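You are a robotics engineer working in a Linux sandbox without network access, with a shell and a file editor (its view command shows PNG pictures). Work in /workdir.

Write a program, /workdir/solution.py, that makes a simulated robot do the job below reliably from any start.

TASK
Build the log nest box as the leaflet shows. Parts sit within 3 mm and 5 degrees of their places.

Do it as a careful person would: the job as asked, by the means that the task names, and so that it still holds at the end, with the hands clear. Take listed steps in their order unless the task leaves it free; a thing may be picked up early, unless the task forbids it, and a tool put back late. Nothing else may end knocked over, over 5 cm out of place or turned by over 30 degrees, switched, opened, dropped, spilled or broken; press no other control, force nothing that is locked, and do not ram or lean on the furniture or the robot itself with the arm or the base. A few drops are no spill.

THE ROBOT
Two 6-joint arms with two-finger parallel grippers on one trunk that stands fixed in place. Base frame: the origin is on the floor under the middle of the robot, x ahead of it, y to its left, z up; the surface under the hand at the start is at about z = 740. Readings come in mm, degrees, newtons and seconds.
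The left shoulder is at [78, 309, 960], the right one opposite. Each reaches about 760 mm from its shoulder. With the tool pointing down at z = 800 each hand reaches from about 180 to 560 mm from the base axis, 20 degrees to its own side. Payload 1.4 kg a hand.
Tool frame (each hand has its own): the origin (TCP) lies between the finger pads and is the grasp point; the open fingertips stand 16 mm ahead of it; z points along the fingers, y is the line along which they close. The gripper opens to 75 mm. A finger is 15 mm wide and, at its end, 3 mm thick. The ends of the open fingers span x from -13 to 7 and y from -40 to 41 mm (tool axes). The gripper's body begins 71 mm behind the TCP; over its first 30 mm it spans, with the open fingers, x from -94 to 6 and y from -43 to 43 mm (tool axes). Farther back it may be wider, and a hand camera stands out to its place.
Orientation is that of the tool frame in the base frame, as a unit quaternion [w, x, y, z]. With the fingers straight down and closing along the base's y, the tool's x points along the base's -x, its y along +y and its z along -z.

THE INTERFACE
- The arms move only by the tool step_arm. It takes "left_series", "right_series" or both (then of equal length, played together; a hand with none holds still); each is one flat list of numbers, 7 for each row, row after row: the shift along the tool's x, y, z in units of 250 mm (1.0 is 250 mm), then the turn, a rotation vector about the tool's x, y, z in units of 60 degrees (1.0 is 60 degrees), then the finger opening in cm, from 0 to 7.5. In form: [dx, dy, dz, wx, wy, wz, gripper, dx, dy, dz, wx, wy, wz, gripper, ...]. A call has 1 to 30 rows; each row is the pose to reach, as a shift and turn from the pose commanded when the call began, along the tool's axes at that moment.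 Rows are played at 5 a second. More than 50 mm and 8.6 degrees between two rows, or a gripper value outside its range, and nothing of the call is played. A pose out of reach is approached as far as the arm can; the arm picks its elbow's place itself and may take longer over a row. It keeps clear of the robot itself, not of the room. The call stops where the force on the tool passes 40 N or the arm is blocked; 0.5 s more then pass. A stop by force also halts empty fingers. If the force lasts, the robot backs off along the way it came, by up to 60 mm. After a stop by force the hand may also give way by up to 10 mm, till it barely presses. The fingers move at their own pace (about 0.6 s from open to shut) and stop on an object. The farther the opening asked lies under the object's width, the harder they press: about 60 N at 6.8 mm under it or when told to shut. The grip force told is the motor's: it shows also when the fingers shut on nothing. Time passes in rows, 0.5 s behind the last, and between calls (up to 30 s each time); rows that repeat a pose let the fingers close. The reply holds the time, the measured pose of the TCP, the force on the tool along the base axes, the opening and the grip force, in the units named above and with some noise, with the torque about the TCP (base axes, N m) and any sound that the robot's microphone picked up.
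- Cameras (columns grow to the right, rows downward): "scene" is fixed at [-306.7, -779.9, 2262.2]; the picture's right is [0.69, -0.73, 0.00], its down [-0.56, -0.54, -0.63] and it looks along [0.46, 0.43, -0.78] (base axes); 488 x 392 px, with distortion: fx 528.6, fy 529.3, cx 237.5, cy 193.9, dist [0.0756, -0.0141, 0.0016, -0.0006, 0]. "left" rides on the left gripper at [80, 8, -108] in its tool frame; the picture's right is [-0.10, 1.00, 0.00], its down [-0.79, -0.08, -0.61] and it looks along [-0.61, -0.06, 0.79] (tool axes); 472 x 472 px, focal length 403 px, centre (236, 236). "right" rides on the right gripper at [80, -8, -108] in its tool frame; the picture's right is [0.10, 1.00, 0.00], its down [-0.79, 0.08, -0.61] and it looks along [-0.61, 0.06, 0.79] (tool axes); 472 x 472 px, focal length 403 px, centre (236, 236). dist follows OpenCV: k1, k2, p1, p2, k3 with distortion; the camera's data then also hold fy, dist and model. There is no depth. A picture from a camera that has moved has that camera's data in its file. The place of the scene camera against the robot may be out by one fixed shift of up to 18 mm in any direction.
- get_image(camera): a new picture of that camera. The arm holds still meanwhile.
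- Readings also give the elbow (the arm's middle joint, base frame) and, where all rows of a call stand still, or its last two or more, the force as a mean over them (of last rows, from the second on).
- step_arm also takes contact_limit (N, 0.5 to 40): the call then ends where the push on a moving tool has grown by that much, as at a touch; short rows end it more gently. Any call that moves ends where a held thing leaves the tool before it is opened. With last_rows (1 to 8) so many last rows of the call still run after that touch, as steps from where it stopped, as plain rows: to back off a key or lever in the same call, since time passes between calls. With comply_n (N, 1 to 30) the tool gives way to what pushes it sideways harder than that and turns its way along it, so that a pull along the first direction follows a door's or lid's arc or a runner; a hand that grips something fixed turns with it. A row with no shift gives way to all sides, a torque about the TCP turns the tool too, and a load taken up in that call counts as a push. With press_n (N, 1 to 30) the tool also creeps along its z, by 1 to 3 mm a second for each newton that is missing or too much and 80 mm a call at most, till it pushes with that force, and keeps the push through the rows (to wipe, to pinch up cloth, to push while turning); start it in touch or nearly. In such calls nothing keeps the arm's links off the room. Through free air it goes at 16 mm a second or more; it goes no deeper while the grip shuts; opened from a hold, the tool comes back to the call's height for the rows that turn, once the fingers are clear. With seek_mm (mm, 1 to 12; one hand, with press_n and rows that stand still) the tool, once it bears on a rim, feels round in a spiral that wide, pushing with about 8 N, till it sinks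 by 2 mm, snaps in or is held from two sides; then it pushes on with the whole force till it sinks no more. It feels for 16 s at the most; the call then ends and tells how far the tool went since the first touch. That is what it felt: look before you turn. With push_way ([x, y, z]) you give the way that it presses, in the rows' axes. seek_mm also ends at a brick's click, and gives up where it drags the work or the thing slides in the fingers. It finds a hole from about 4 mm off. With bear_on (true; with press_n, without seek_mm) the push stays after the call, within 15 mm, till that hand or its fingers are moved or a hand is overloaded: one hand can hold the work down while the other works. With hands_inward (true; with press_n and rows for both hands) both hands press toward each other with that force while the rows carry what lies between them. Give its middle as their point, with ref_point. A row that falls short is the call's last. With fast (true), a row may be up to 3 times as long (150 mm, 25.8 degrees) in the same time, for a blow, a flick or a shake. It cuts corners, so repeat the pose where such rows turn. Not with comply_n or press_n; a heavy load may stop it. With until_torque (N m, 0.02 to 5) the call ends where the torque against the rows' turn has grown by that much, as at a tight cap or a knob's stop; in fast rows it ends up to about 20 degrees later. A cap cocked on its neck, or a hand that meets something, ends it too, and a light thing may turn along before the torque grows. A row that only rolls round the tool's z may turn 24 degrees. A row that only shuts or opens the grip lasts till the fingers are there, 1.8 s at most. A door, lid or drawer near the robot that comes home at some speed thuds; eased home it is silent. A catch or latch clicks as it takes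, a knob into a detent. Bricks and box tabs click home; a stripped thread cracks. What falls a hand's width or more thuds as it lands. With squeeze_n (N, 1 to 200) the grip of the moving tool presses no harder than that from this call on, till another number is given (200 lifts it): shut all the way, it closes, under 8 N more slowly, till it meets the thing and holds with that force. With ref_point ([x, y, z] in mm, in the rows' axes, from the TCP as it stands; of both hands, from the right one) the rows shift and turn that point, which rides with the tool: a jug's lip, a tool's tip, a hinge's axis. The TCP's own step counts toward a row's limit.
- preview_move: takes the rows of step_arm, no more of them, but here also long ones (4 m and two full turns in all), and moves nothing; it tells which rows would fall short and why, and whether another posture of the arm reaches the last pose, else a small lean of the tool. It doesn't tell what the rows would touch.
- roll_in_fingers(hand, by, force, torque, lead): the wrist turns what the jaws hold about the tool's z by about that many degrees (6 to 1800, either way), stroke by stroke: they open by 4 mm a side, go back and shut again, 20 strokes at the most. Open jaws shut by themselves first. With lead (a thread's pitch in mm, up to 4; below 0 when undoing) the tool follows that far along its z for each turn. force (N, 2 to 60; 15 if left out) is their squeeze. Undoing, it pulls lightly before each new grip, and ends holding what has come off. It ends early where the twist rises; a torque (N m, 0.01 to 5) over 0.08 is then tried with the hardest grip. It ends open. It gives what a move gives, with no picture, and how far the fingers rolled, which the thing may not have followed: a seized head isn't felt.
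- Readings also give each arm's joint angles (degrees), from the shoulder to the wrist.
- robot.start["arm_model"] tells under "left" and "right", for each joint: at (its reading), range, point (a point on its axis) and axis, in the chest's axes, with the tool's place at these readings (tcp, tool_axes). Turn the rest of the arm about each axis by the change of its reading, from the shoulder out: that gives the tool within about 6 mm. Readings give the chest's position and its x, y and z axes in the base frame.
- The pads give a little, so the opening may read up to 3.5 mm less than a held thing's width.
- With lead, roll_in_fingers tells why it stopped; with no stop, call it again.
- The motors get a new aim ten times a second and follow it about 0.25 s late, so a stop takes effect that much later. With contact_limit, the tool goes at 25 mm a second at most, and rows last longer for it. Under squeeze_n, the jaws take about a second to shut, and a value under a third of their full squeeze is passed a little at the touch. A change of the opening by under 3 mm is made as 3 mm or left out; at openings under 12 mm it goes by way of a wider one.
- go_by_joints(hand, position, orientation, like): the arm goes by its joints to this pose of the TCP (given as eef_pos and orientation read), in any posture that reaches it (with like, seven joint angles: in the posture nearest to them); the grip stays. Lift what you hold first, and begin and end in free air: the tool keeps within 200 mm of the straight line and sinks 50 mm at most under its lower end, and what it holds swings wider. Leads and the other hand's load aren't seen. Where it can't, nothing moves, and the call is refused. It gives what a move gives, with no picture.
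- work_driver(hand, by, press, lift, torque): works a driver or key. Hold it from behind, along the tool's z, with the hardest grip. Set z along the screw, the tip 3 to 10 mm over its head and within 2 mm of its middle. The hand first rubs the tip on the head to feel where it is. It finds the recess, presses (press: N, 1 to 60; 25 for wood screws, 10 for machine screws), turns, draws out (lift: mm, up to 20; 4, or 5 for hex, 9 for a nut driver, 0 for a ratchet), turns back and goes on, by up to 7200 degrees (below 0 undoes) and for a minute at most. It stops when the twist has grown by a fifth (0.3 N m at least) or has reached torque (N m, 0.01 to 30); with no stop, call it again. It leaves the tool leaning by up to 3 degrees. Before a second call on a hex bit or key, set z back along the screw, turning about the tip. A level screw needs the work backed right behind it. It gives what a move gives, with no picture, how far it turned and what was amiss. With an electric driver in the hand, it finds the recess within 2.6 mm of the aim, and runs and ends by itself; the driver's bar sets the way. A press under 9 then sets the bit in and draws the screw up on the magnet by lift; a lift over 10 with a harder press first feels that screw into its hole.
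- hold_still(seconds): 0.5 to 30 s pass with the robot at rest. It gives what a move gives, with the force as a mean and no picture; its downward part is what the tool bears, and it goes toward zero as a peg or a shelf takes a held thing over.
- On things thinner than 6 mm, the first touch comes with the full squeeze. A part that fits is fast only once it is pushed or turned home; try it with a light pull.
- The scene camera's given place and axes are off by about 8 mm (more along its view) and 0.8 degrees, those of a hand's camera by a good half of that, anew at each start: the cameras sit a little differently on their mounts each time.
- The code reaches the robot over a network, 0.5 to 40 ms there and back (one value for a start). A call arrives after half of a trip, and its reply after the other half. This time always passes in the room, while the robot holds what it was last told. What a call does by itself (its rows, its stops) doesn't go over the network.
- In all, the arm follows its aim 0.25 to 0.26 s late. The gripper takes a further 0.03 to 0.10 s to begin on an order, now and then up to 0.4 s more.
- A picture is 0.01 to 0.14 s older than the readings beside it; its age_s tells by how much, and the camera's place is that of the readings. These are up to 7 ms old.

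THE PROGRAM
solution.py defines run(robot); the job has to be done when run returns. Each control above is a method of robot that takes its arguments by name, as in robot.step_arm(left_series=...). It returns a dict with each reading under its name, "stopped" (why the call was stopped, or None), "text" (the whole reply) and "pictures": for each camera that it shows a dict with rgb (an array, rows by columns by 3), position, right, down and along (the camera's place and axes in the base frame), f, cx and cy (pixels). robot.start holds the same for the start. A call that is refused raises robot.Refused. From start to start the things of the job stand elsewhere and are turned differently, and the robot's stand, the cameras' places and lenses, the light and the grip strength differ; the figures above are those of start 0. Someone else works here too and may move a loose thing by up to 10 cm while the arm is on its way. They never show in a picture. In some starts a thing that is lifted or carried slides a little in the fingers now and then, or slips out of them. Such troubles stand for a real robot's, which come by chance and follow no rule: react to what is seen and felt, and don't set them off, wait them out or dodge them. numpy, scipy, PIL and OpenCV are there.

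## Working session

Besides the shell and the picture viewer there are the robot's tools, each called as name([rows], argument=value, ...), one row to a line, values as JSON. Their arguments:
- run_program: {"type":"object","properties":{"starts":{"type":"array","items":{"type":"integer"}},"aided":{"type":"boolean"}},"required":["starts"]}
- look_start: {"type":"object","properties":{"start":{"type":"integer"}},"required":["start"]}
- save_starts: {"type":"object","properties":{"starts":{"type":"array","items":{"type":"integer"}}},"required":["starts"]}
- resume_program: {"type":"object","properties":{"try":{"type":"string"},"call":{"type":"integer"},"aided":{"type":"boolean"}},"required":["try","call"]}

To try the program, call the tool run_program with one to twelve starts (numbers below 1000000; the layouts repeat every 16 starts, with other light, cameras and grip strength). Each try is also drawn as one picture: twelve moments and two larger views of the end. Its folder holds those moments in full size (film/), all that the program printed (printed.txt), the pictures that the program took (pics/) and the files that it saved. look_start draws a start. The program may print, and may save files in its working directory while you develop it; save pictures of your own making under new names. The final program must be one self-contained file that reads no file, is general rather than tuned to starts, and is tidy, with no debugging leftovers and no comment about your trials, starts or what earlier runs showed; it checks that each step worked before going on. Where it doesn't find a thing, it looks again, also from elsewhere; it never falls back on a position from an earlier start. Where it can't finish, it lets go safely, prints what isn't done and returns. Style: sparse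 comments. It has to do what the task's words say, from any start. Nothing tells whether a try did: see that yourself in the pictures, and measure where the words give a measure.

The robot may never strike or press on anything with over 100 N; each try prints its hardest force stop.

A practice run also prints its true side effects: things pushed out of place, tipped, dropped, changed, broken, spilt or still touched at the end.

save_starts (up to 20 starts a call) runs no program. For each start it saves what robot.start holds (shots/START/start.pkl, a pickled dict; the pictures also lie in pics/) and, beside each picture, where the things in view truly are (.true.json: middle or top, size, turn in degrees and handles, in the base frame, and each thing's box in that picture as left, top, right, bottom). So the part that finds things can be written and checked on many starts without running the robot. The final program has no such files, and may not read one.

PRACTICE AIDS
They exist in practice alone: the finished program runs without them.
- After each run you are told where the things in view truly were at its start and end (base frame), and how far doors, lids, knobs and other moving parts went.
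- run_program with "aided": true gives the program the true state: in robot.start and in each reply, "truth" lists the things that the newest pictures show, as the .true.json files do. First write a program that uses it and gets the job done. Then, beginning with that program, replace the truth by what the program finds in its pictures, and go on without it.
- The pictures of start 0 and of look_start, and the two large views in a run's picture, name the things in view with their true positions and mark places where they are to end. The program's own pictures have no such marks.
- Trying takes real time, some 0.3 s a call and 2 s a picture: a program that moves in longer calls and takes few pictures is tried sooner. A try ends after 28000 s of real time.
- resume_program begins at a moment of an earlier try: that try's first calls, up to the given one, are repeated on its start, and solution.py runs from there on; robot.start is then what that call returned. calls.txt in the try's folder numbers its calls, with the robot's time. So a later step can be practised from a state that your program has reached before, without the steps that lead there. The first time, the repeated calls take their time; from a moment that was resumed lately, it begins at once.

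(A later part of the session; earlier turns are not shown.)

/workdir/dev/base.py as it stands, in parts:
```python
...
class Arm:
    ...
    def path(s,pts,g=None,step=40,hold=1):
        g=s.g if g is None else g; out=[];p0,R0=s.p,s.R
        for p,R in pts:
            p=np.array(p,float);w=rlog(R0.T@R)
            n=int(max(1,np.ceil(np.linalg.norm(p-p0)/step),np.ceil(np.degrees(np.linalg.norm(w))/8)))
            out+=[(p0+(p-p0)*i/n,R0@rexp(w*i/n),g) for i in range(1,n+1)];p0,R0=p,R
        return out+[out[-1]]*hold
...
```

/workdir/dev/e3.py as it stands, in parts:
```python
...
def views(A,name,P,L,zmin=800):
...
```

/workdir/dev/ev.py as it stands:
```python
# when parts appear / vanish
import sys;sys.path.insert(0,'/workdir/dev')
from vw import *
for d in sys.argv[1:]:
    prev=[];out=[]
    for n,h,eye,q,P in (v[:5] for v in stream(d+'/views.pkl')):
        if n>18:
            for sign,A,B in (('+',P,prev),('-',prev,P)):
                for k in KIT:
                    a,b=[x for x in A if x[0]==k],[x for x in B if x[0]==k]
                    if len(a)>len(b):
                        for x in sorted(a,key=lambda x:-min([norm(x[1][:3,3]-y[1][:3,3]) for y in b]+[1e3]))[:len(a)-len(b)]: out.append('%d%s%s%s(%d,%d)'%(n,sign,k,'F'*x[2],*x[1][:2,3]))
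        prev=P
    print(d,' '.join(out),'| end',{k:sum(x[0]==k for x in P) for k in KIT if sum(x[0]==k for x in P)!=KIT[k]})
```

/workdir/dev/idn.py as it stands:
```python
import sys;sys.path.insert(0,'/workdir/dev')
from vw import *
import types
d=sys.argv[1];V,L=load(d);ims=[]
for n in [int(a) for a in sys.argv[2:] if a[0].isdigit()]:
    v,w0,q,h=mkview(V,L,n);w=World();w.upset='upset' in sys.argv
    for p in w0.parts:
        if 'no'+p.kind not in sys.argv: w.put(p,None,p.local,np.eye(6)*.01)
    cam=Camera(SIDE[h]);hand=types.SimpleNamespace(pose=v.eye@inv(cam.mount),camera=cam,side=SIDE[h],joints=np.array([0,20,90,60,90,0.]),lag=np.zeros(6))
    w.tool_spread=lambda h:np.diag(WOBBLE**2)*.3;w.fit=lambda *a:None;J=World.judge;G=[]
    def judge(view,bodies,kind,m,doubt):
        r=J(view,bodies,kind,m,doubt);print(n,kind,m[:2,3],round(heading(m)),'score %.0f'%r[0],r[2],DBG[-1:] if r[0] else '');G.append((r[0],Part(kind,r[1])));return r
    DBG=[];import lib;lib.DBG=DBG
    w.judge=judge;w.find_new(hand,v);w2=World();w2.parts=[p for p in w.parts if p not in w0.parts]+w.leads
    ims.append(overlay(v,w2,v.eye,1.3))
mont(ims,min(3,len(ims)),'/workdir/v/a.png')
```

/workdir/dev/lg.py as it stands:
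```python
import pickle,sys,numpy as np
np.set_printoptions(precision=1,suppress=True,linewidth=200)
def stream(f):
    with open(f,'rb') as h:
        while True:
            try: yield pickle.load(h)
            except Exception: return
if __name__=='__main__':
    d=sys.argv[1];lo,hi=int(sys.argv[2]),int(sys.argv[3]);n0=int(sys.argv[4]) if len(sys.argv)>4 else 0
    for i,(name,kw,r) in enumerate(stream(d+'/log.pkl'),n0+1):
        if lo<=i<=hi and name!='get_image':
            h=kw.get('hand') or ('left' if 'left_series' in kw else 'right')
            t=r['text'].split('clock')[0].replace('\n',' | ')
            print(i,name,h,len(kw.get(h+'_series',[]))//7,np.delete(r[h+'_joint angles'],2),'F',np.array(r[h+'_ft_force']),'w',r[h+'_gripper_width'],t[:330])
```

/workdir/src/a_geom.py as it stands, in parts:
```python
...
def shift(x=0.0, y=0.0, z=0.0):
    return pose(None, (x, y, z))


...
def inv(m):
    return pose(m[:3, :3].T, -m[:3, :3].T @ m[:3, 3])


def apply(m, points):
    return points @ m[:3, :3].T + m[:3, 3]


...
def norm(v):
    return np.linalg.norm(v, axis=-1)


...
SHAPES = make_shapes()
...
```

View /workdir/start0/pics/000_scene.png

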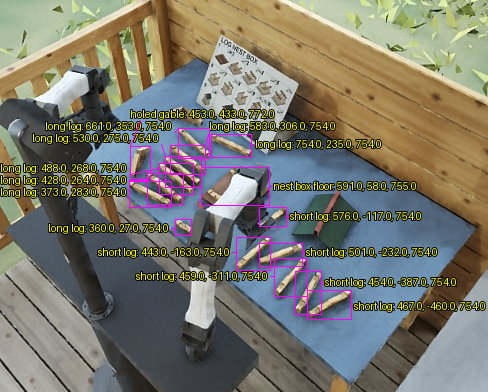

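View /workdir/v/lay.png

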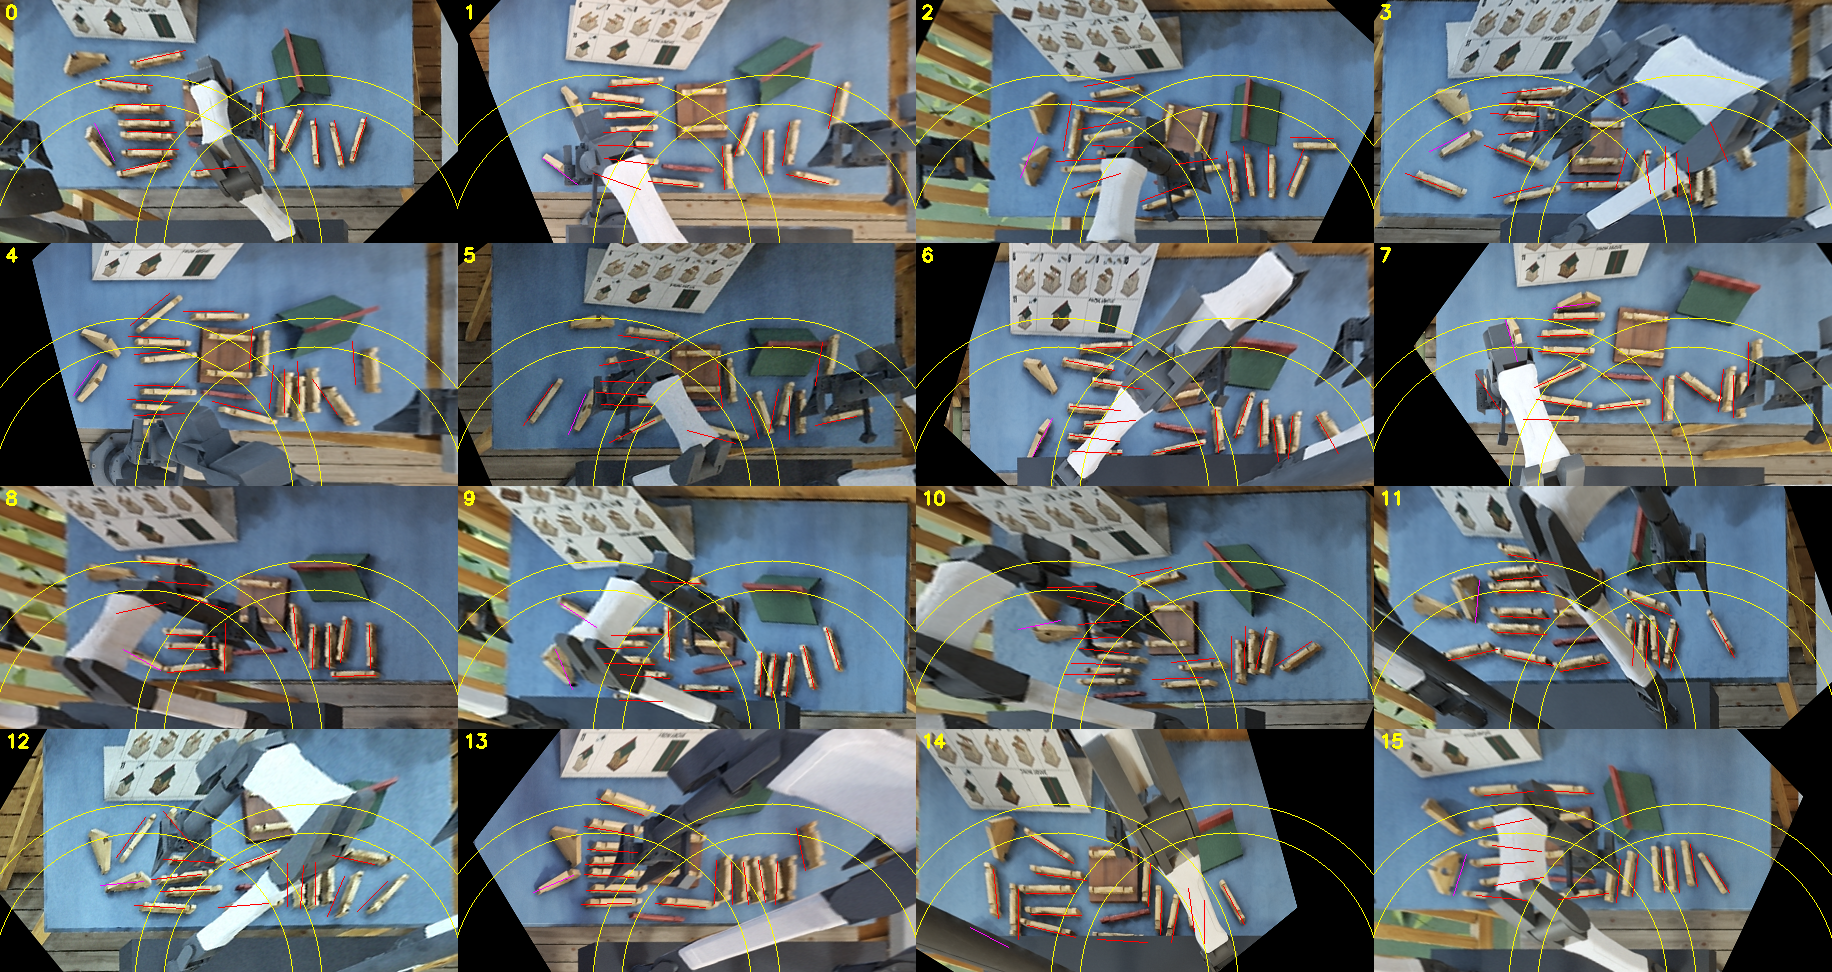

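```bash
cd /workdir && python3 dev/sm.py runs/010* | cut -c1-420; ls runs/010_start3 | tr '\n' ' '; cat runs/010_start3/printed.txt | tail -40
```

```text
runs/010_start0 s12 <48 site [430 20] 3 now 63 [594 65 755 ]> <48 relocate long [363 31 754 ] ('left', 0, ([435, 505]), 2)> <60 relocate ridge [438 50 748] ('right', 0, ([ 435, -535]), 2)> <65 pinch width 12.9 tilt 0 pitch 15> <87 slid floor True [440 25 755 ] 90 goal [430 20] 90> <95 slid floor True [436 21 755 ] 90 goal [430 20] 90>  | 95:l1l aD   | 110:l2l aD   | 125:s1r aD   | 141:s2r aD   | 157:l3l aD   | 173:l4
  188:s3r <196 resync False [ 0 0 -1 0 0 0]> aD   | 206:s4r aD   | 221:l5l aD   | 237:l6l aD   | 252:s5r aD   | 268:s6r aD  
  283:l7! <283 relocate long [661 360 753] ('left', -15, ([465, 305]), 9)> <285 resync False [ 0 0 -1 0 0 -0 ]>  | 299:l7l aD  
  314:l8! <314 relocate long [755 244 753] ('left', 34, ([475, 275]), 17)>  | 327:l8l aD  
  342:pg! <342 relocate gable [737 492 772] None> 
  342:pg! <342 relocate gable [737 492 772] None> 
  342:pg! <342 relocate gable [737 492 772] None> 
  342:pg! <342 relocate gable [737 492 772] None> 
  342:pg! <342 relocate gable [737 492 772] None> 
  342:pg! <342 relocate gable [737 492 772] None> 
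  342:pg! <342 relocate gable [737 492 772] None> 
  342:pg! <342 relocate gable [737 492 772] None> <run_path>.GiveUp: the plain gable could not be seated END t=1811 cpu=35
runs/010_start1 s15 <53 site [430 0] 3 now 48 [549 -32 755 ]> <53 relocate ridge [350 10 748 ] ('left', 0, ([445, 425]), 1)> <58 pinch width 13.2 tilt 0 pitch 15> s3 <75 relocate short [ 358 -125 754 ] ('right', 0, ([ 465, -415]), 1)> s3 <105 slid floor True [439 -6 755 ] 88 goal [430 0] 90> s3 
  113:l1l aD REL[0.7 0.4 0.9 0.7 0.5 2. ]  | 129:l2l aD   | 144:s1r aD   | 160:s2r aD   | 176:l3l aD   | 193:l4l aD   | 208:s3r aD   | 224:s4r aD   | 239:l5l aD   | 256:l6l aD  
  271:s5r aD  s40 <run_path>.GiveUp: no part was found for the short log 6 END t=1813 cpu=69
runs/010_start3 s8 <36 site [446 84] 2 now 2 [446 84 755 ]> 
  36:l1l aD REL[ 0.8 -0.1  0.9  0.8 -0.2  2. ]  | 52:l2l aD   | 67:s1l aD   | 82:s2r aD   | 99:l3l aD  
  116:l4l 
  118:l4l ad aD REL[-0.7  0.2  2.1 -0.7  0.   1. ] 
  138:s3r <140 SHORT out of reach, approached as far as the arm can: row 8 (row 8: the arm> <140 resync True [-1 -0 -1 2 -0 -0]> 
  142:s3r <143 SHORT out of reach, approached as far as the arm can: row 2 (row 2: the arm> <143 resync True [-0 -3 -2 5 -0 -0]> 
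  145:s3r <146 SHORT out of reach, approached as far as the arm can: row 2 (row 2: the arm> <146 resync True [ 0 -4 -3 6 -0 -0 ]>  | 148:s3r aD  
  163:s4r ad aD  
  183:l5l ad aD REL[ 0.8 -0.4  1.4  0.8 -0.2  2.5] 
  204:l6l ad aD  
  224:s5! <224 relocate short [ 322 -300 754 ] ('right', 0, ([ 385, -485]), 0)>  | 237:s5r aD   | 252:s6r aD  
  267:l7l aD REL[-0.7  0.2  2.4 -0.7  0.5  1.6] 
  283:l8! <283 relocate long [620 272 753] ('left', 8, ([435, 315]), 6)> <283 route left h 815 room 18 wanted 18>  | 296:l8l aD  
  315:pgl ad ad ad ad ad ad REL[ 0.6 -0.3 19.1  0.6 -0.9 20.3]  | 359:hgl aD  
  376:rl! <376 relocate ridge [669 21 748] None> 
  376:rl! <376 relocate ridge [669 21 748] None> 
  376:rl! <376 relocate ridge [669 21 748] None> 
  376:rl! <376 relocate ridge [669 21 748] None> 
  376:rl! <376 relocate ridge [669 21 748] None> 
  376:rl! <376 relocate ridge [669 21 748] None> 
  376:rl! <376 relocate ridge [669 21 748] None> 
  376:rl! <376 relocate ridge [669 21 748] None> <run_path>.GiveUp: the ridge log could not be seated END t=2458 cpu=48
runs/010_start4 <7 resync False [ 0 -1 3 -0 0 0]> s9 <41 site [430 -20] 4 now 48 [581 36 755 ]> <41 relocate long [379 -32 754 ] ('left', 0, ([445, 395]), 2)> <53 relocate ridge [449 25 748] ('right', 0, ([ 435, -515]), 2)> <58 pinch width 12.9 tilt 0 pitch 15> <66 relocate short [588 -87 754 ] ('right', 0, ([ 515, -385]), 2)> s3 <88 resync False [-0 0 -1 0 0 0]> <98 slid floor True [442 -10 755 ] 90 goal [430 -20] 9
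  185:l4l <192 resync False [-0 1 -1 1 -0 -0]> ad aad ad ad aad ad REL[-2.5 -1.3  9.1 -2.5  0.1  9.3] 
  232:s3r ad aD   | 255:s4r aD  
  270:l5! <270 relocate long [629 251 753] ('left', -15, ([515, 265]), 9)>  | 284:l5l aD  
  299:l6! <299 relocate long [714 57 754 ] ('left', 40, ([505, 225]), 18)> <304 pinch width 0.0 tilt 40 pitch 21> 
  307:l6! <307 relocate long [726 262 753] ('left', 22, ([525, 275]), 12)> 
  320:l6l <327 resync False [-0 -1 2 -1 0 0 ]> ad ad aD   | 347:s5r aD  
  363:s6r aD  s1 
  382:l7l aD  s37 <run_path>.GiveUp: no part was found for the long log 8 END t=2485 cpu=55
runs/010_start6 <16 resync False [ 0 -1 3 -1 0 0]> s9 <41 resync False [-0 -1 2 -1 -0 0]> s7 <59 site [370 -40] 3 now 46 [ 468 -124 755 ]> <59 relocate ridge [ 297 -126 748 ] ('left', 0, ([385, 475]), 1)> <64 pinch width 13.0 tilt 0 pitch 15> s2 <78 relocate long [322 117 754 ] ('left', 0, ([415, 405]), 1)> s3 <98 relocate long [452 87 754 ] ('left', 0, ([335, 515]), 1)> s3 <128 slid floor True [380 -46 755 ] 89 goal
  154:l1l <155 SHORT out of reach, approached as far as the arm can: row 17 (row 17: the a> <155 resync True [ 0 0 -0 -0 0 0]> aD  
  171:l2r ad ad ad ad ad ad REL[ 2.3 -1.6 12.3  2.3 -2.  13. ] 
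  214:s1r <219 SHORT out of reach, approached as far as the arm can: row 4 (row 4: the arm> <220 SHORT out of reach, approached as far as the arm can: row 1 (row 1: the arm> <221 pinch width 0.0 tilt 0 pitch 15> 
  224:s1r <225 resync True [-0 -0 0 -0 -0 -0]> <229 SHORT out of reach, approached as far as the arm can: row 4 (row 4: the arm> <230 SHORT out of reach, approached as far as the arm can: row 1 (row 1: the arm> <231 pinch width 0.0 tilt 0 pitch 15> 
  234:s1r <235 resync True [ 0 0 0 0 -0 0]> <239 SHORT out of reach, approached as far as the arm can: row 4 (row 4: the arm> <240 SHORT out of reach, approached as far as the arm can: row 1 (row 1: the arm> <241 pinch width 0.0 tilt 0 pitch 15> 
  244:s1r <245 resync True [ 0 0 0 -0 0 -0]> aD  
  261:s2r <264 SHORT out of reach, approached as far as the arm can: row 4 (row 4: the arm> <265 SHORT out of reach, approached as far as the arm can: row 1 (row 1: the arm> <266 pinch width 0.0 tilt 0 pitch 15> 
  269:s2r <270 resync True [ 0 -0 -0 0 0 0]> ad aD   | 291:l3r aD   | 308:l4r aD   | 323:s3r aD  
  338:s4r <341 SHORT out of reach, approached as far as the arm can: row 4 (row 4: the arm> <342 SHORT out of reach, approached as far as the arm can: row 1 (row 1: the arm> <343 pinch width 0.0 tilt 0 pitch 15> 
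  346:s4r <347 resync True [ 0 0 0 -0 -0 -0]> <351 SHORT out of reach, approached as far as the arm can: row 4 (row 4: the arm> <352 SHORT out of reach, approached as far as the arm can: row 1 (row 1: the arm> <353 pinch width 0.0 tilt 0 pitch 15> 
  356:s4r <357 resync True [ 0 0 -0 0 0 -0]> ad ad ad ad ad aD  
  399:l5l ad ad ad ad aad ad REL[-4.8 -0.1 11.5 -4.8  0.2  7. ]  | 444:l6l aD  
  461:s5r <465 SHORT out of reach, approached as far as the arm can: row 4 (row 4: the arm> <466 SHORT out of reach, approached as far as the arm can: row 1 (row 1: the arm> <467 pinch width 0.0 tilt 0 pitch 15> 
  470:s5r <471 resync True [-0 -0 0 -0 -0 -0]> <475 SHORT out of reach, approached as far as the arm can: row 4 (row 4: the arm> <476 SHORT out of reach, approached as far as the arm can: row 1 (row 1: the arm> <477 pinch width 0.0 tilt 0 pitch 15> 
  480:s5r <481 resync True [ 0 1 -0 -0 -0 0]> <485 SHORT out of reach, approached as far as the arm can: row 4 (row 4: the arm> <486 SHORT out of reach, approached as far as the arm can: row 1 (row 1: the arm> <487 pinch width 0.0 tilt 0 pitch 15> 
  490:s5r <491 resync True [-0 1 -0 -0 -0 -0]> <495 SHORT out of reach, approached as far as the arm can: row 4 (row 4: the arm> <496 SHORT out of reach, approached as far as the arm can: row 1 (row 1: the arm> <497 pinch width 0.0 tilt 0 pitch 15> 
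  500:s5r <501 resync True [-0 0 -0 0 -0 -0]> <505 SHORT out of reach, approached as far as the arm can: row 4 (row 4: the arm> <506 SHORT out of reach, approached as far as the arm can: row 1 (row 1: the arm> <507 pinch width 0.0 tilt 0 pitch 15> 
  510:s5r <511 resync True [ 0 0 0 -0 0 0 ]> <515 SHORT out of reach, approached as far as the arm can: row 4 (row 4: the arm> <516 SHORT out of reach, approached as far as the arm can: row 1 (row 1: the arm> <517 pinch width 0.0 tilt 0 pitch 15> 
  520:s5r <521 resync True [0 0 0 0 0 0]> <525 SHORT out of reach, approached as far as the arm can: row 4 (row 4: the arm> <526 SHORT out of reach, approached as far as the arm can: row 1 (row 1: the arm> <527 pinch width 0.0 tilt 0 pitch 15> 
  530:s5r <531 resync True [-0 0 0 -0 -0 -0]> <535 SHORT out of reach, approached as far as the arm can: row 4 (row 4: the arm> <536 SHORT out of reach, approached as far as the arm can: row 1 (row 1: the arm> <537 pinch width 0.0 tilt 0 pitch 15> <run_path>.GiveUp: the short log 5 could not be seated END t=2699 cpu=59
runs/010_start7 s16 <54 site [445 -40] 4 now 105 [ 628 -116 755 ]> <54 relocate long [390 -54 754 ] ('left', 0, ([475, 335]), 2)> s3 <73 relocate long [400 144 754 ] ('left', 0, ([455, 505]), 1)> s3 <94 relocate ridge [490 -69 748] ('right', 0, ([ 565, -365]), 2)> <99 pinch width 12.8 tilt 0 pitch 15> s2 <122 slid floor True [449 -50 754] 88 goal [445 -40] 89> s2 
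  126:l1l ad ad ad ad aD   | 162:l2l aD   | 178:s1r aD   | 194:s2r aD   | 209:l3l aD   | 225:l4l aD   | 240:s3r aD   | 256:s4r aD   | 271:l5l aD  
  287:l6l <294 resync False [-0 0 -1 0 -0 -0]> ad aD  
  309:s5r aD REL[1.4 0.3 0.8 1.3 0.9 2.4]  | 325:s6r aD  
  341:l7! <341 relocate long [638 139 753] ('left', 15, ([485, 205]), 9)>  | 355:l7l aD  
  370:l8! <370 relocate long [696 102 753] ('left', 28, ([495, 175]), 14)>  | 383:l8l aD  
  398:pg! <398 relocate gable [744 98 772] ('left', 40, ([475, 195]), 18)> 
  411:pg! <411 relocate gable [476 194 772 ] ('left', 0, ([475, 205]), 0)> 
  423:pg! <423 relocate gable [477 204 772 ] ('left', 0, ([475, 205]), 0)> 
  435:pg! <435 relocate gable [479 204 772 ] ('left', 0, ([475, 205]), 0)> 
  447:pg! <447 relocate gable [478 204 772 ] ('left', 0, ([475, 185]), 0)> 
  459:pg! <459 relocate gable [480 181 772 ] ('left', 0, ([465, 225]), 0)> 
  471:pg! <471 relocate gable [466 223 772 ] ('left', 0, ([475, 215]), 0)> 
  484:pg! <484 relocate gable [477 215 772 ] ('left', 0, ([475, 215]), 0)> <run_path>.GiveUp: the plain gable could not be seated END t=2613 cpu=46
above 119 med [ 0.2  0.  18.8  0.2 -0.1 18.9] sd [0.9 0.9 1.9 0.9 0.9 1.7]
felt 78 med [ 0.1 -0.2  0.4  0.1  0.   0.3] sd [0.9 0.9 0.9 0.9 0.8 1. ]
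down 78 med [ 0.1 -0.2  0.5  0.1 -0.1  0.3] sd [0.6 0.6 0.8 0.6 0.6 0.9]
released 78 med [ 0.1 -0.1  0.6  0.1 -0.1  0.7] sd [0.9 0.6 2.9 0.9 0.6 2.9]
in hand 107 med [-0.1  0.   0.   0.   0.  -0.1] sd [0.9 0.1 1.3 0.5 0.8 0.3]
at grasp 174 med [ 0.  -0.4  1.3  0.1  0.   0. ] sd [1.2 1.7 8.6 0.3 0.2 0.2]
calls.txt ck_0019.pkl ck_0036.pkl ck_0052.pkl ck_0067.pkl ck_0082.pkl ck_0099.pkl ck_0116.pkl ck_0138.pkl ck_0163.pkl ck_0183.pkl ck_0204.pkl ck_0224.pkl ck_0252.pkl ck_0267.pkl ck_0283.pkl ck_0311.pkl ck_0359.pkl ck_0376.pkl film film.png log.pkl moves.txt notes.txt pics printed.txt solution.py start.pkl views.pkl  last):
  File "solution.py", line 1824, in run
    else: _run(REC)
          ~~~~^^^^^
  File "solution.py", line 1774, in run
    Builder(robot).build()
    ~~~~~~~~~~~~~~~~~~~~^^
  File "solution.py", line 1758, in build
    self.carry_on()
    ~~~~~~~~~~~~~^^
  File "solution.py", line 1767, in carry_on
    self.fill(seat)
    ~~~~~~~~~^^^^^^
  File "solution.py", line 1748, in fill
    raise GiveUp(f"the {seat.name} could not be seated")
<run_path>.GiveUp: the ridge log could not be seated
```

```bash
cd /workdir && cat > dev/fnd.py <<'E'
# list views where a kind is near and well in view: python3 dev/fnd.py kind runs..
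import sys;sys.path.insert(0,'/workdir/dev')
from vw import *
kind=sys.argv[1];R=[]
for d in sys.argv[2:]:
    for e in stream(d+'/views.pkl'):
        for k,m,f,par,pq in e[4]:
            c=apply(inv(e[2])@m,SHAPES[k].centre)
            if k==kind and c[2]>50 and np.abs(c[:2]/c[2]).max()<.4:
                eye=inv(m@shift(*SHAPES[k].centre))@e[2];u=eye[:3,3]/norm(eye[:3,3])
                R.append((round(c[2]),d[5:],e[0],par[0],round(pq,2),u.round(1)))
for r in sorted(R,key=lambda r:r[0])[:45]: print(*r)
E
python3 dev/fnd.py gable runs/010* ; echo; python3 dev/fnd.py roof runs/010* runs/009* | head -20
```

```text
152 010_start7 417 H 1.0 [ 0.8 -0.   0.6]
152 010_start7 419 H 1.0 [ 0.8 -0.   0.7]
152 010_start7 453 H 1.0 [ 0.8 -0.   0.7]
152 010_start7 455 H 0.98 [ 0.8 -0.   0.7]
152 010_start7 467 H 1.0 [ 0.8 -0.   0.6]
153 010_start7 429 H 1.0 [ 0.8 -0.   0.7]
153 010_start7 431 H 1.0 [ 0.8 -0.   0.7]
153 010_start7 441 H 1.0 [ 0.8 -0.   0.6]
153 010_start7 443 H 1.0 [ 0.8 -0.   0.6]
153 010_start7 465 H 1.0 [ 0.8 -0.   0.6]
153 010_start7 478 H 1.0 [ 0.8 -0.   0.7]
153 010_start7 480 H 0.99 [ 0.8 -0.   0.7]
153 010_start7 490 H 1.0 [ 0.8 -0.   0.7]
153 010_start7 492 H 1.0 [ 0.8 -0.   0.7]
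156 010_start3 369 H 0.79 [ 0.8 -0.1  0.6]
156 010_start3 371 H 0.86 [ 0.8 -0.1  0.6]
156 010_start3 373 H 0.92 [ 0.8 -0.1  0.6]
157 010_start3 366 H 0.83 [ 0.8 -0.1  0.6]
159 010_start3 323 H 0.89 [-0.8  0.1  0.5]
159 010_start3 326 H 0.7 [-0.8  0.1  0.5]
159 010_start3 328 H 0.65 [-0.8  0.1  0.5]
159 010_start3 330 H 0.79 [-0.8  0.1  0.5]
159 010_start3 333 H 0.67 [-0.8  0.1  0.5]
159 010_start3 335 H 0.81 [-0.8  0.1  0.5]
159 010_start3 338 H 0.69 [-0.8  0.1  0.5]
159 010_start3 340 H 0.83 [-0.8  0.1  0.5]
159 010_start3 343 H 0.67 [-0.8  0.1  0.5]
159 010_start3 345 H 0.78 [-0.8  0.1  0.5]
159 010_start3 348 H 0.65 [-0.8  0.1  0.5]
159 010_start3 350 H 0.76 [-0.8  0.1  0.6]
159 010_start3 353 H 0.74 [-0.8  0.1  0.6]
159 010_start3 355 H 0.78 [-0.8  0.1  0.6]
159 010_start7 405 H 0.98 [ 0.8 -0.   0.6]
159 010_start7 407 H 0.99 [ 0.8 -0.   0.6]
169 010_start0 243 N 0.95 [-0.6  0.4  0.7]
174 010_start0 239 N 0.89 [-0.6  0.4  0.7]
176 010_start0 60 N 0.87 [-0.6  0.4  0.7]
176 010_start3 359 P 0.41 [-0.7  0.   0.7]
189 010_start3 376 P 0.82 [ 0.6 -0.   0.8]
193 010_start7 372 N 0.97 [0.8 0.4 0.4]
194 010_start7 377 N 0.37 [0.8 0.4 0.4]
199 010_start3 317 N 0.98 [-0.7  0.   0.7]
199 010_start7 449 N 0.95 [ 0.7 -0.   0.7]
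200 010_start7 413 N 0.92 [ 0.7 -0.   0.7]
200 010_start7 423 N 0.98 [ 0.6 -0.   0.8]

270 009_start3 97 N 0.99 [-0.3  0.5  0.8]
299 010_start4 76 N 0.82 [-0.1  1.   0.2]
300 009_start3 586 N 0.99 [-0.3  0.9  0.3]
305 010_start6 136 N 0.98 [-0.4  0.3  0.9]
307 009_start3 581 N 1.0 [-0.3  0.9  0.3]
311 009_start3 552 N 0.94 [-0.1  0.9  0.3]
312 009_start3 723 N 0.92 [-0.4  0.8  0.3]
314 009_start3 223 N 0.99 [-0.5  0.4  0.8]
315 010_start4 354 N 0.82 [-0.1  1.   0.3]
320 010_start4 80 N 0.93 [-0.1  1.   0.3]
321 009_start3 547 N 0.99 [-0.1  0.9  0.3]
322 010_start4 350 N 0.93 [-0.   1.   0.3]
322 009_start3 716 N 1.0 [-0.4  0.8  0.3]
322 009_start3 718 N 1.0 [-0.4  0.8  0.3]
324 009_start3 682 N 0.87 [-0.9  0.3  0.1]
326 010_start7 107 N 1.0 [-0.3  0.9  0.3]
326 009_start3 545 N 0.98 [-0.1  0.9  0.3]
328 009_start3 911 N 1.0 [-0.6  0.8  0.3]
331 010_start3 90 N 0.93 [-0.4  0.9  0.3]
331 010_start3 258 N 1.0 [-0.5  0.8  0.3]
```

```bash
cd /workdir && python3 dev/vw.py runs/010_start3 4 1 326 328 359 371 373 376 both
```

```text
(no output)
```

View /workdir/v/a.png

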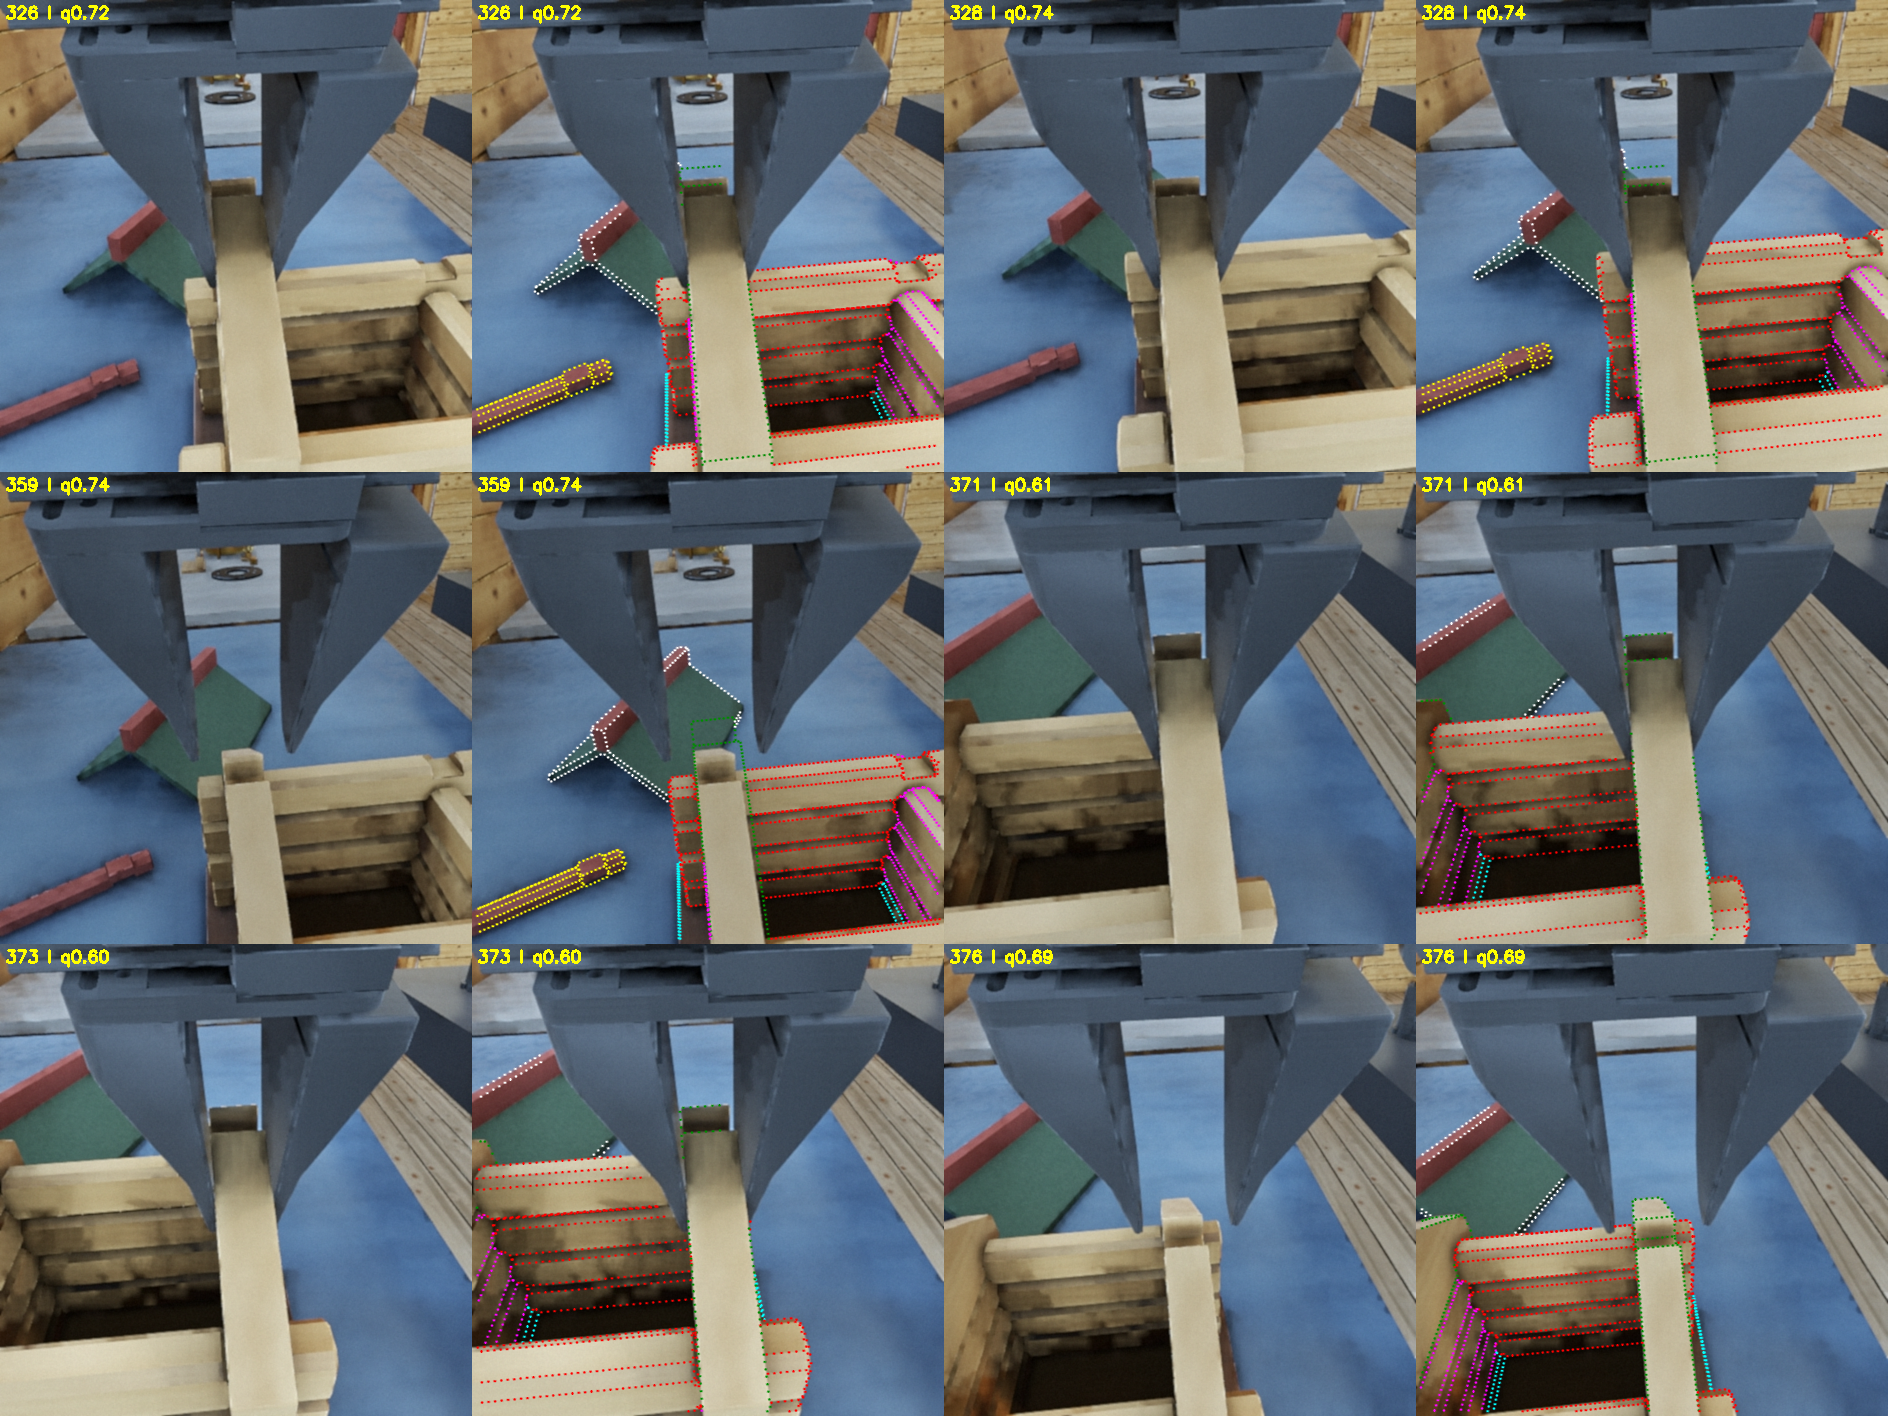

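```bash
cd /workdir && python3 dev/ev.py runs/010_start1 runs/010_start6 runs/010_start4 | cut -c1-1500; cat > dev/at.py <<'E'
# views that show a table point: python3 dev/at.py run x y
import sys;sys.path.insert(0,'/workdir/dev')
from vw import *
p=np.array([float(sys.argv[2]),float(sys.argv[3]),754]);R=[]
for e in stream(sys.argv[1]+'/views.pkl'):
    c=apply(inv(e[2]),p)
    if 50<c[2]<480 and np.abs(c[:2]/c[2]).max()<.5: R.append('%d(%d)'%(e[0],c[2]))
print(*R)
E
python3 dev/at.py runs/010_start1 446 -348
```

```text
runs/010_start1 21+short(325,-420) 26+gable(557,408) 28+long(644,196) 31+short(409,-264) 37+short(578,-505) 131+gable(195,89) 169-gable(195,90) 171+gable(227,175) 171+gable(157,228) 171+gable(138,334) 239-gable(156,230) 258-gable(227,175) 290+gable(219,162) 292-gable(219,162) 297-gable(154,185) 309+gable(179,540) 309+gable(229,541) 319+gable(261,-248) 321-gable(261,-248) 340-gable(154,185) 342+gable(236,380) 345-gable(236,380) 347+gable(179,537) 351+gable(260,-257) 354-gable(260,-257) 365-gable(179,537) 367+gable(185,562) 373-gable(196,579) 375-gable(239,633) | end {'short': 5}
runs/010_start6 20+gable(337,-344) 22+short(286,-253) 22+ridge(296,-125) 22+roof(522,-358) 24+gable(273,360) 30+short(303,-406) 34+short(266,-637) 34+short(258,-508) 34+short(249,-457) 39+long(220,168) 39+long(268,174) 54+long(228,-114) 179+gable(136,542) 248-gable(335,-345) | end {'short': 5, 'gable': 3}
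runs/010_start4 20+short(411,-342) 22+short(531,-445) 39+long(359,237) 41+gable(628,462) 76-short(574,-89) 86+short(552,-501) 109-long(360,235) 129+gable(291,210) 147-gable(291,210) 320-long(720,67) 358+gable(334,273) 360-gable(334,273) 382+long(360,235) | end {'long': 7}
13(359) 19(365) 21(427) 23(389) 31(393) 33(365) 35(397) 49(423) 56(452) 60(453) 70(355) 72(366) 84(136) 88(157) 90(333) 92(323) 113(405) 120(479) 162(207) 167(202) 211(156) 215(153) 226(253) 230(248) 306(333) 326(331) 354(424) 356(423) 360(422) 362(297)
```

```bash
cd /workdir && python3 dev/vw.py runs/010_start1 4 1 13 19 23 33 35 70 90 226 306 326 362 171
```

```text
(no output)
```

View /workdir/v/a.png

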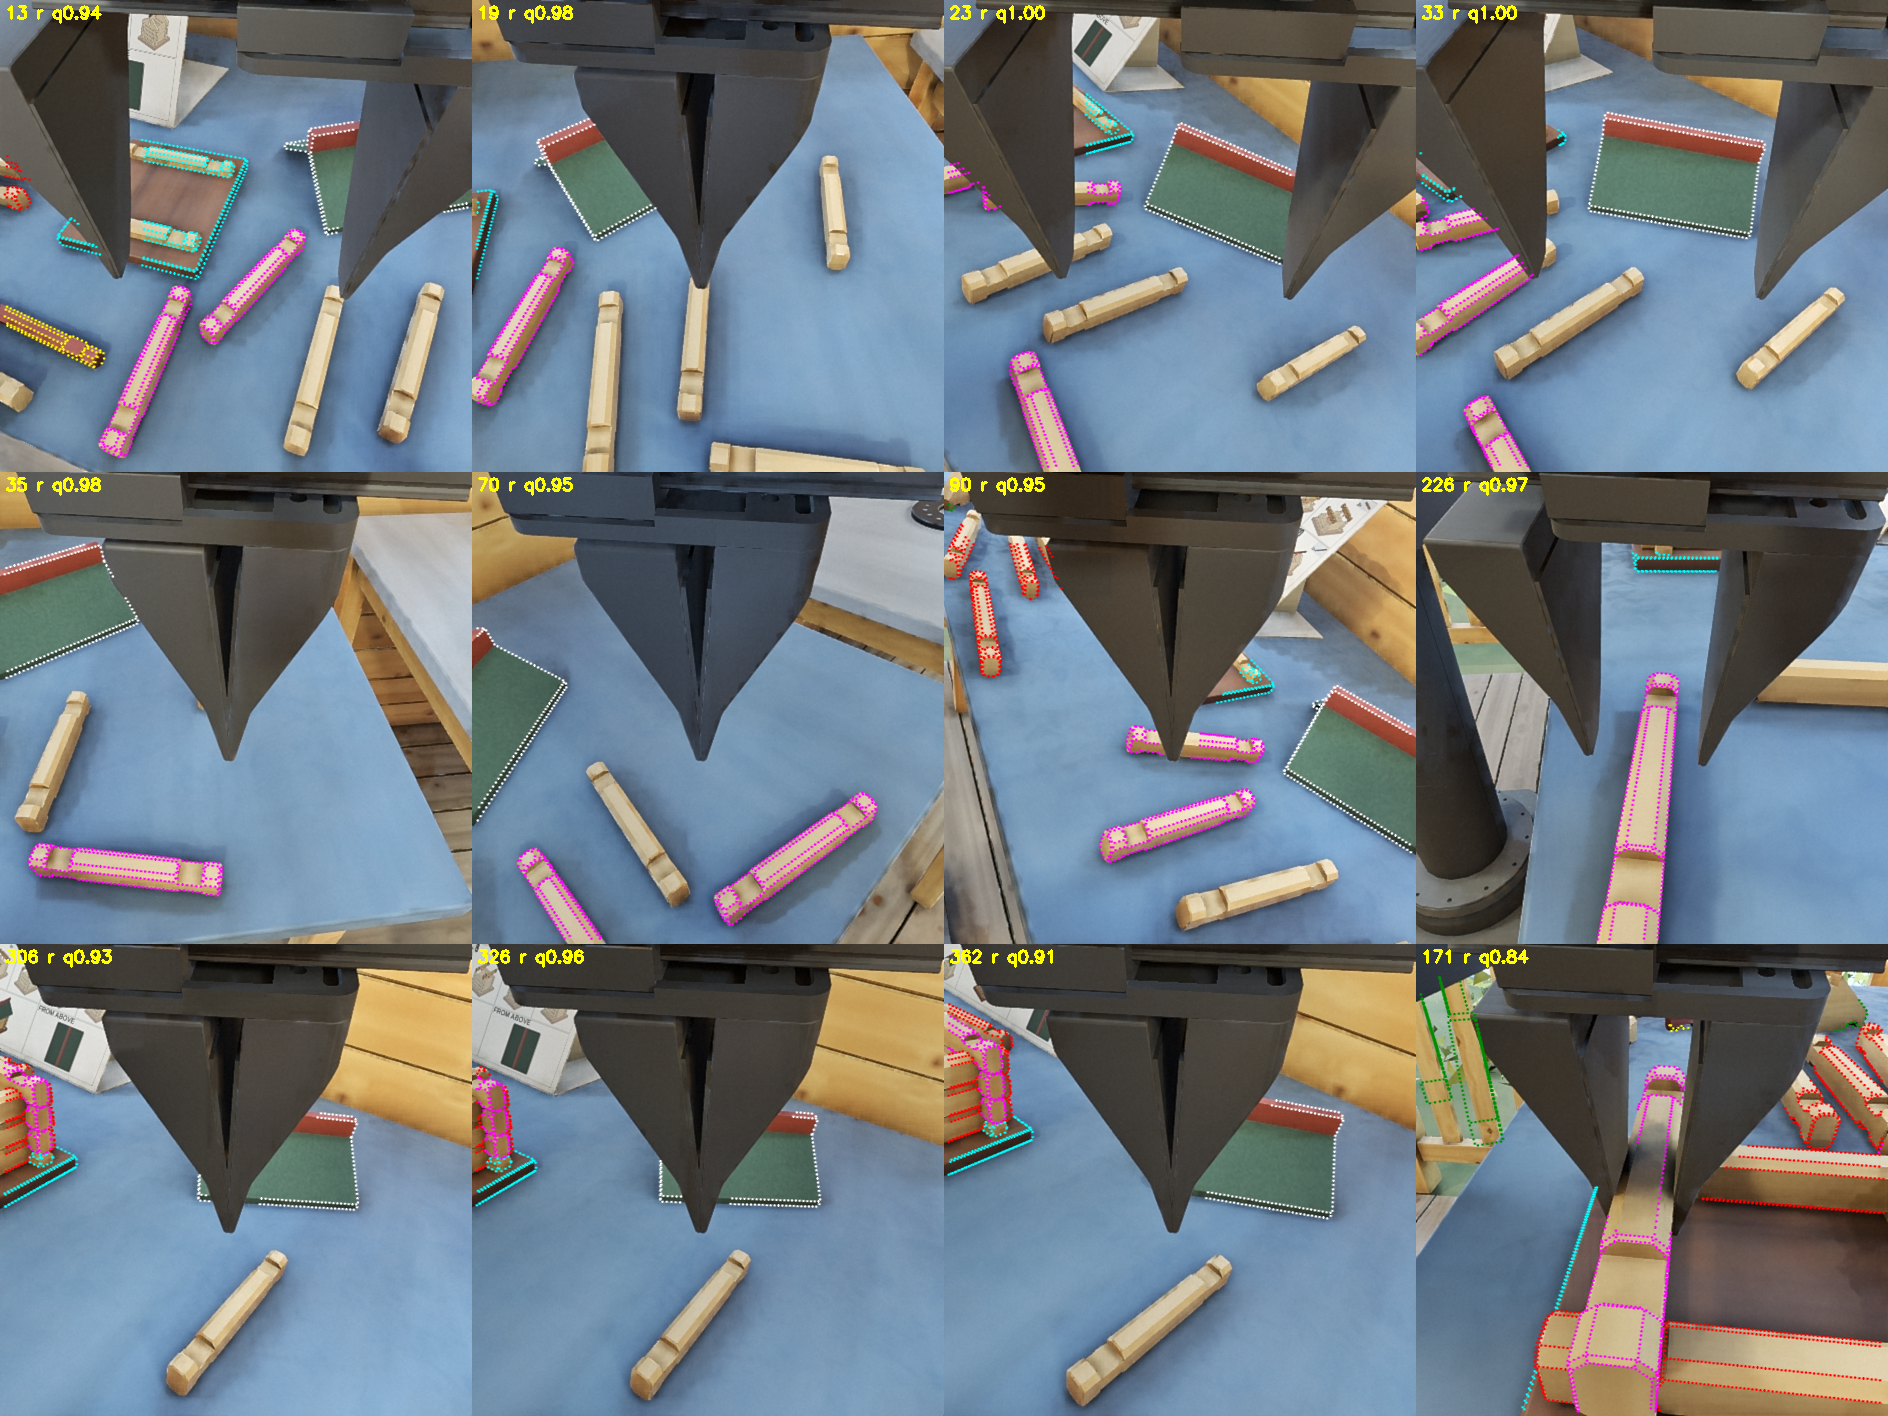

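```bash
cd /workdir && python3 dev/idn.py runs/010_start1 33 35 70 306 326 362
```

```text
33 long [ 446.6 -343.4] 172 score 18 False ['own 0.83 good 83 of 131 ends False']
33 short [ 443.  -343.3] 172 score 100 False ['own 0.97 good 96 of 117 ends False']
33 gable [ 444.4 -345. ] -9 score 0 False 
33 long [ 585.1 -507.8] 169 score 50 False ['own 0.86 good 91 of 122 ends False']
33 short [ 579.1 -506.3] 169 score 86 False ['own 0.97 good 89 of 106 ends False']
33 gable [ 574.9 -505.6] 168 score 1 False ['own 0.83 good 52 of 87 ends False']
35 long [ 444.8 -344.6] 172 score 1 False ['own 0.76 good 69 of 116 ends False']
35 short [ 435.6 -343.1] 171 score 99 False ['own 0.89 good 88 of 102 ends False']
35 gable [ 443.8 -343.6] 171 score 0 False 
70 long [ 449.1 -342.6] 172 score 86 False ['own 0.84 good 124 of 153 ends False']
70 short [ 447.9 -343.9] 173 score 164 False ['own 0.98 good 132 of 135 ends False']
70 gable [ 446.5 -342.7] 173 score 19 True ['own 0.84 good 89 of 121 ends True']
306 long [ 448.  -341.3] 173 score 82 False ['own 0.84 good 88 of 108 ends False']
306 short [ 443.4 -341.1] 172 score 158 False ['own 0.94 good 101 of 103 ends False']
306 gable [ 448.1 -343.3] -7 score 1 False ['own 0.75 good 58 of 97 ends False']
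326 long [ 446.3 -343.6] 174 score 86 False ['own 0.84 good 89 of 114 ends False']
326 short [ 444.5 -340.6] 172 score 164 False ['own 0.94 good 105 of 107 ends False']
326 gable [ 445.  -342.3] 171 score 1 False ['own 0.75 good 58 of 99 ends False']
362 long [ 429.  -340.1] 173 score 74 False ['own 0.77 good 92 of 123 ends False']
362 short [ 442.6 -341. ] 171 score 176 False ['own 0.94 good 110 of 113 ends False']
362 gable [ 450.1 -343.5] 174 score 1 False ['own 0.72 good 61 of 120 ends False']
```

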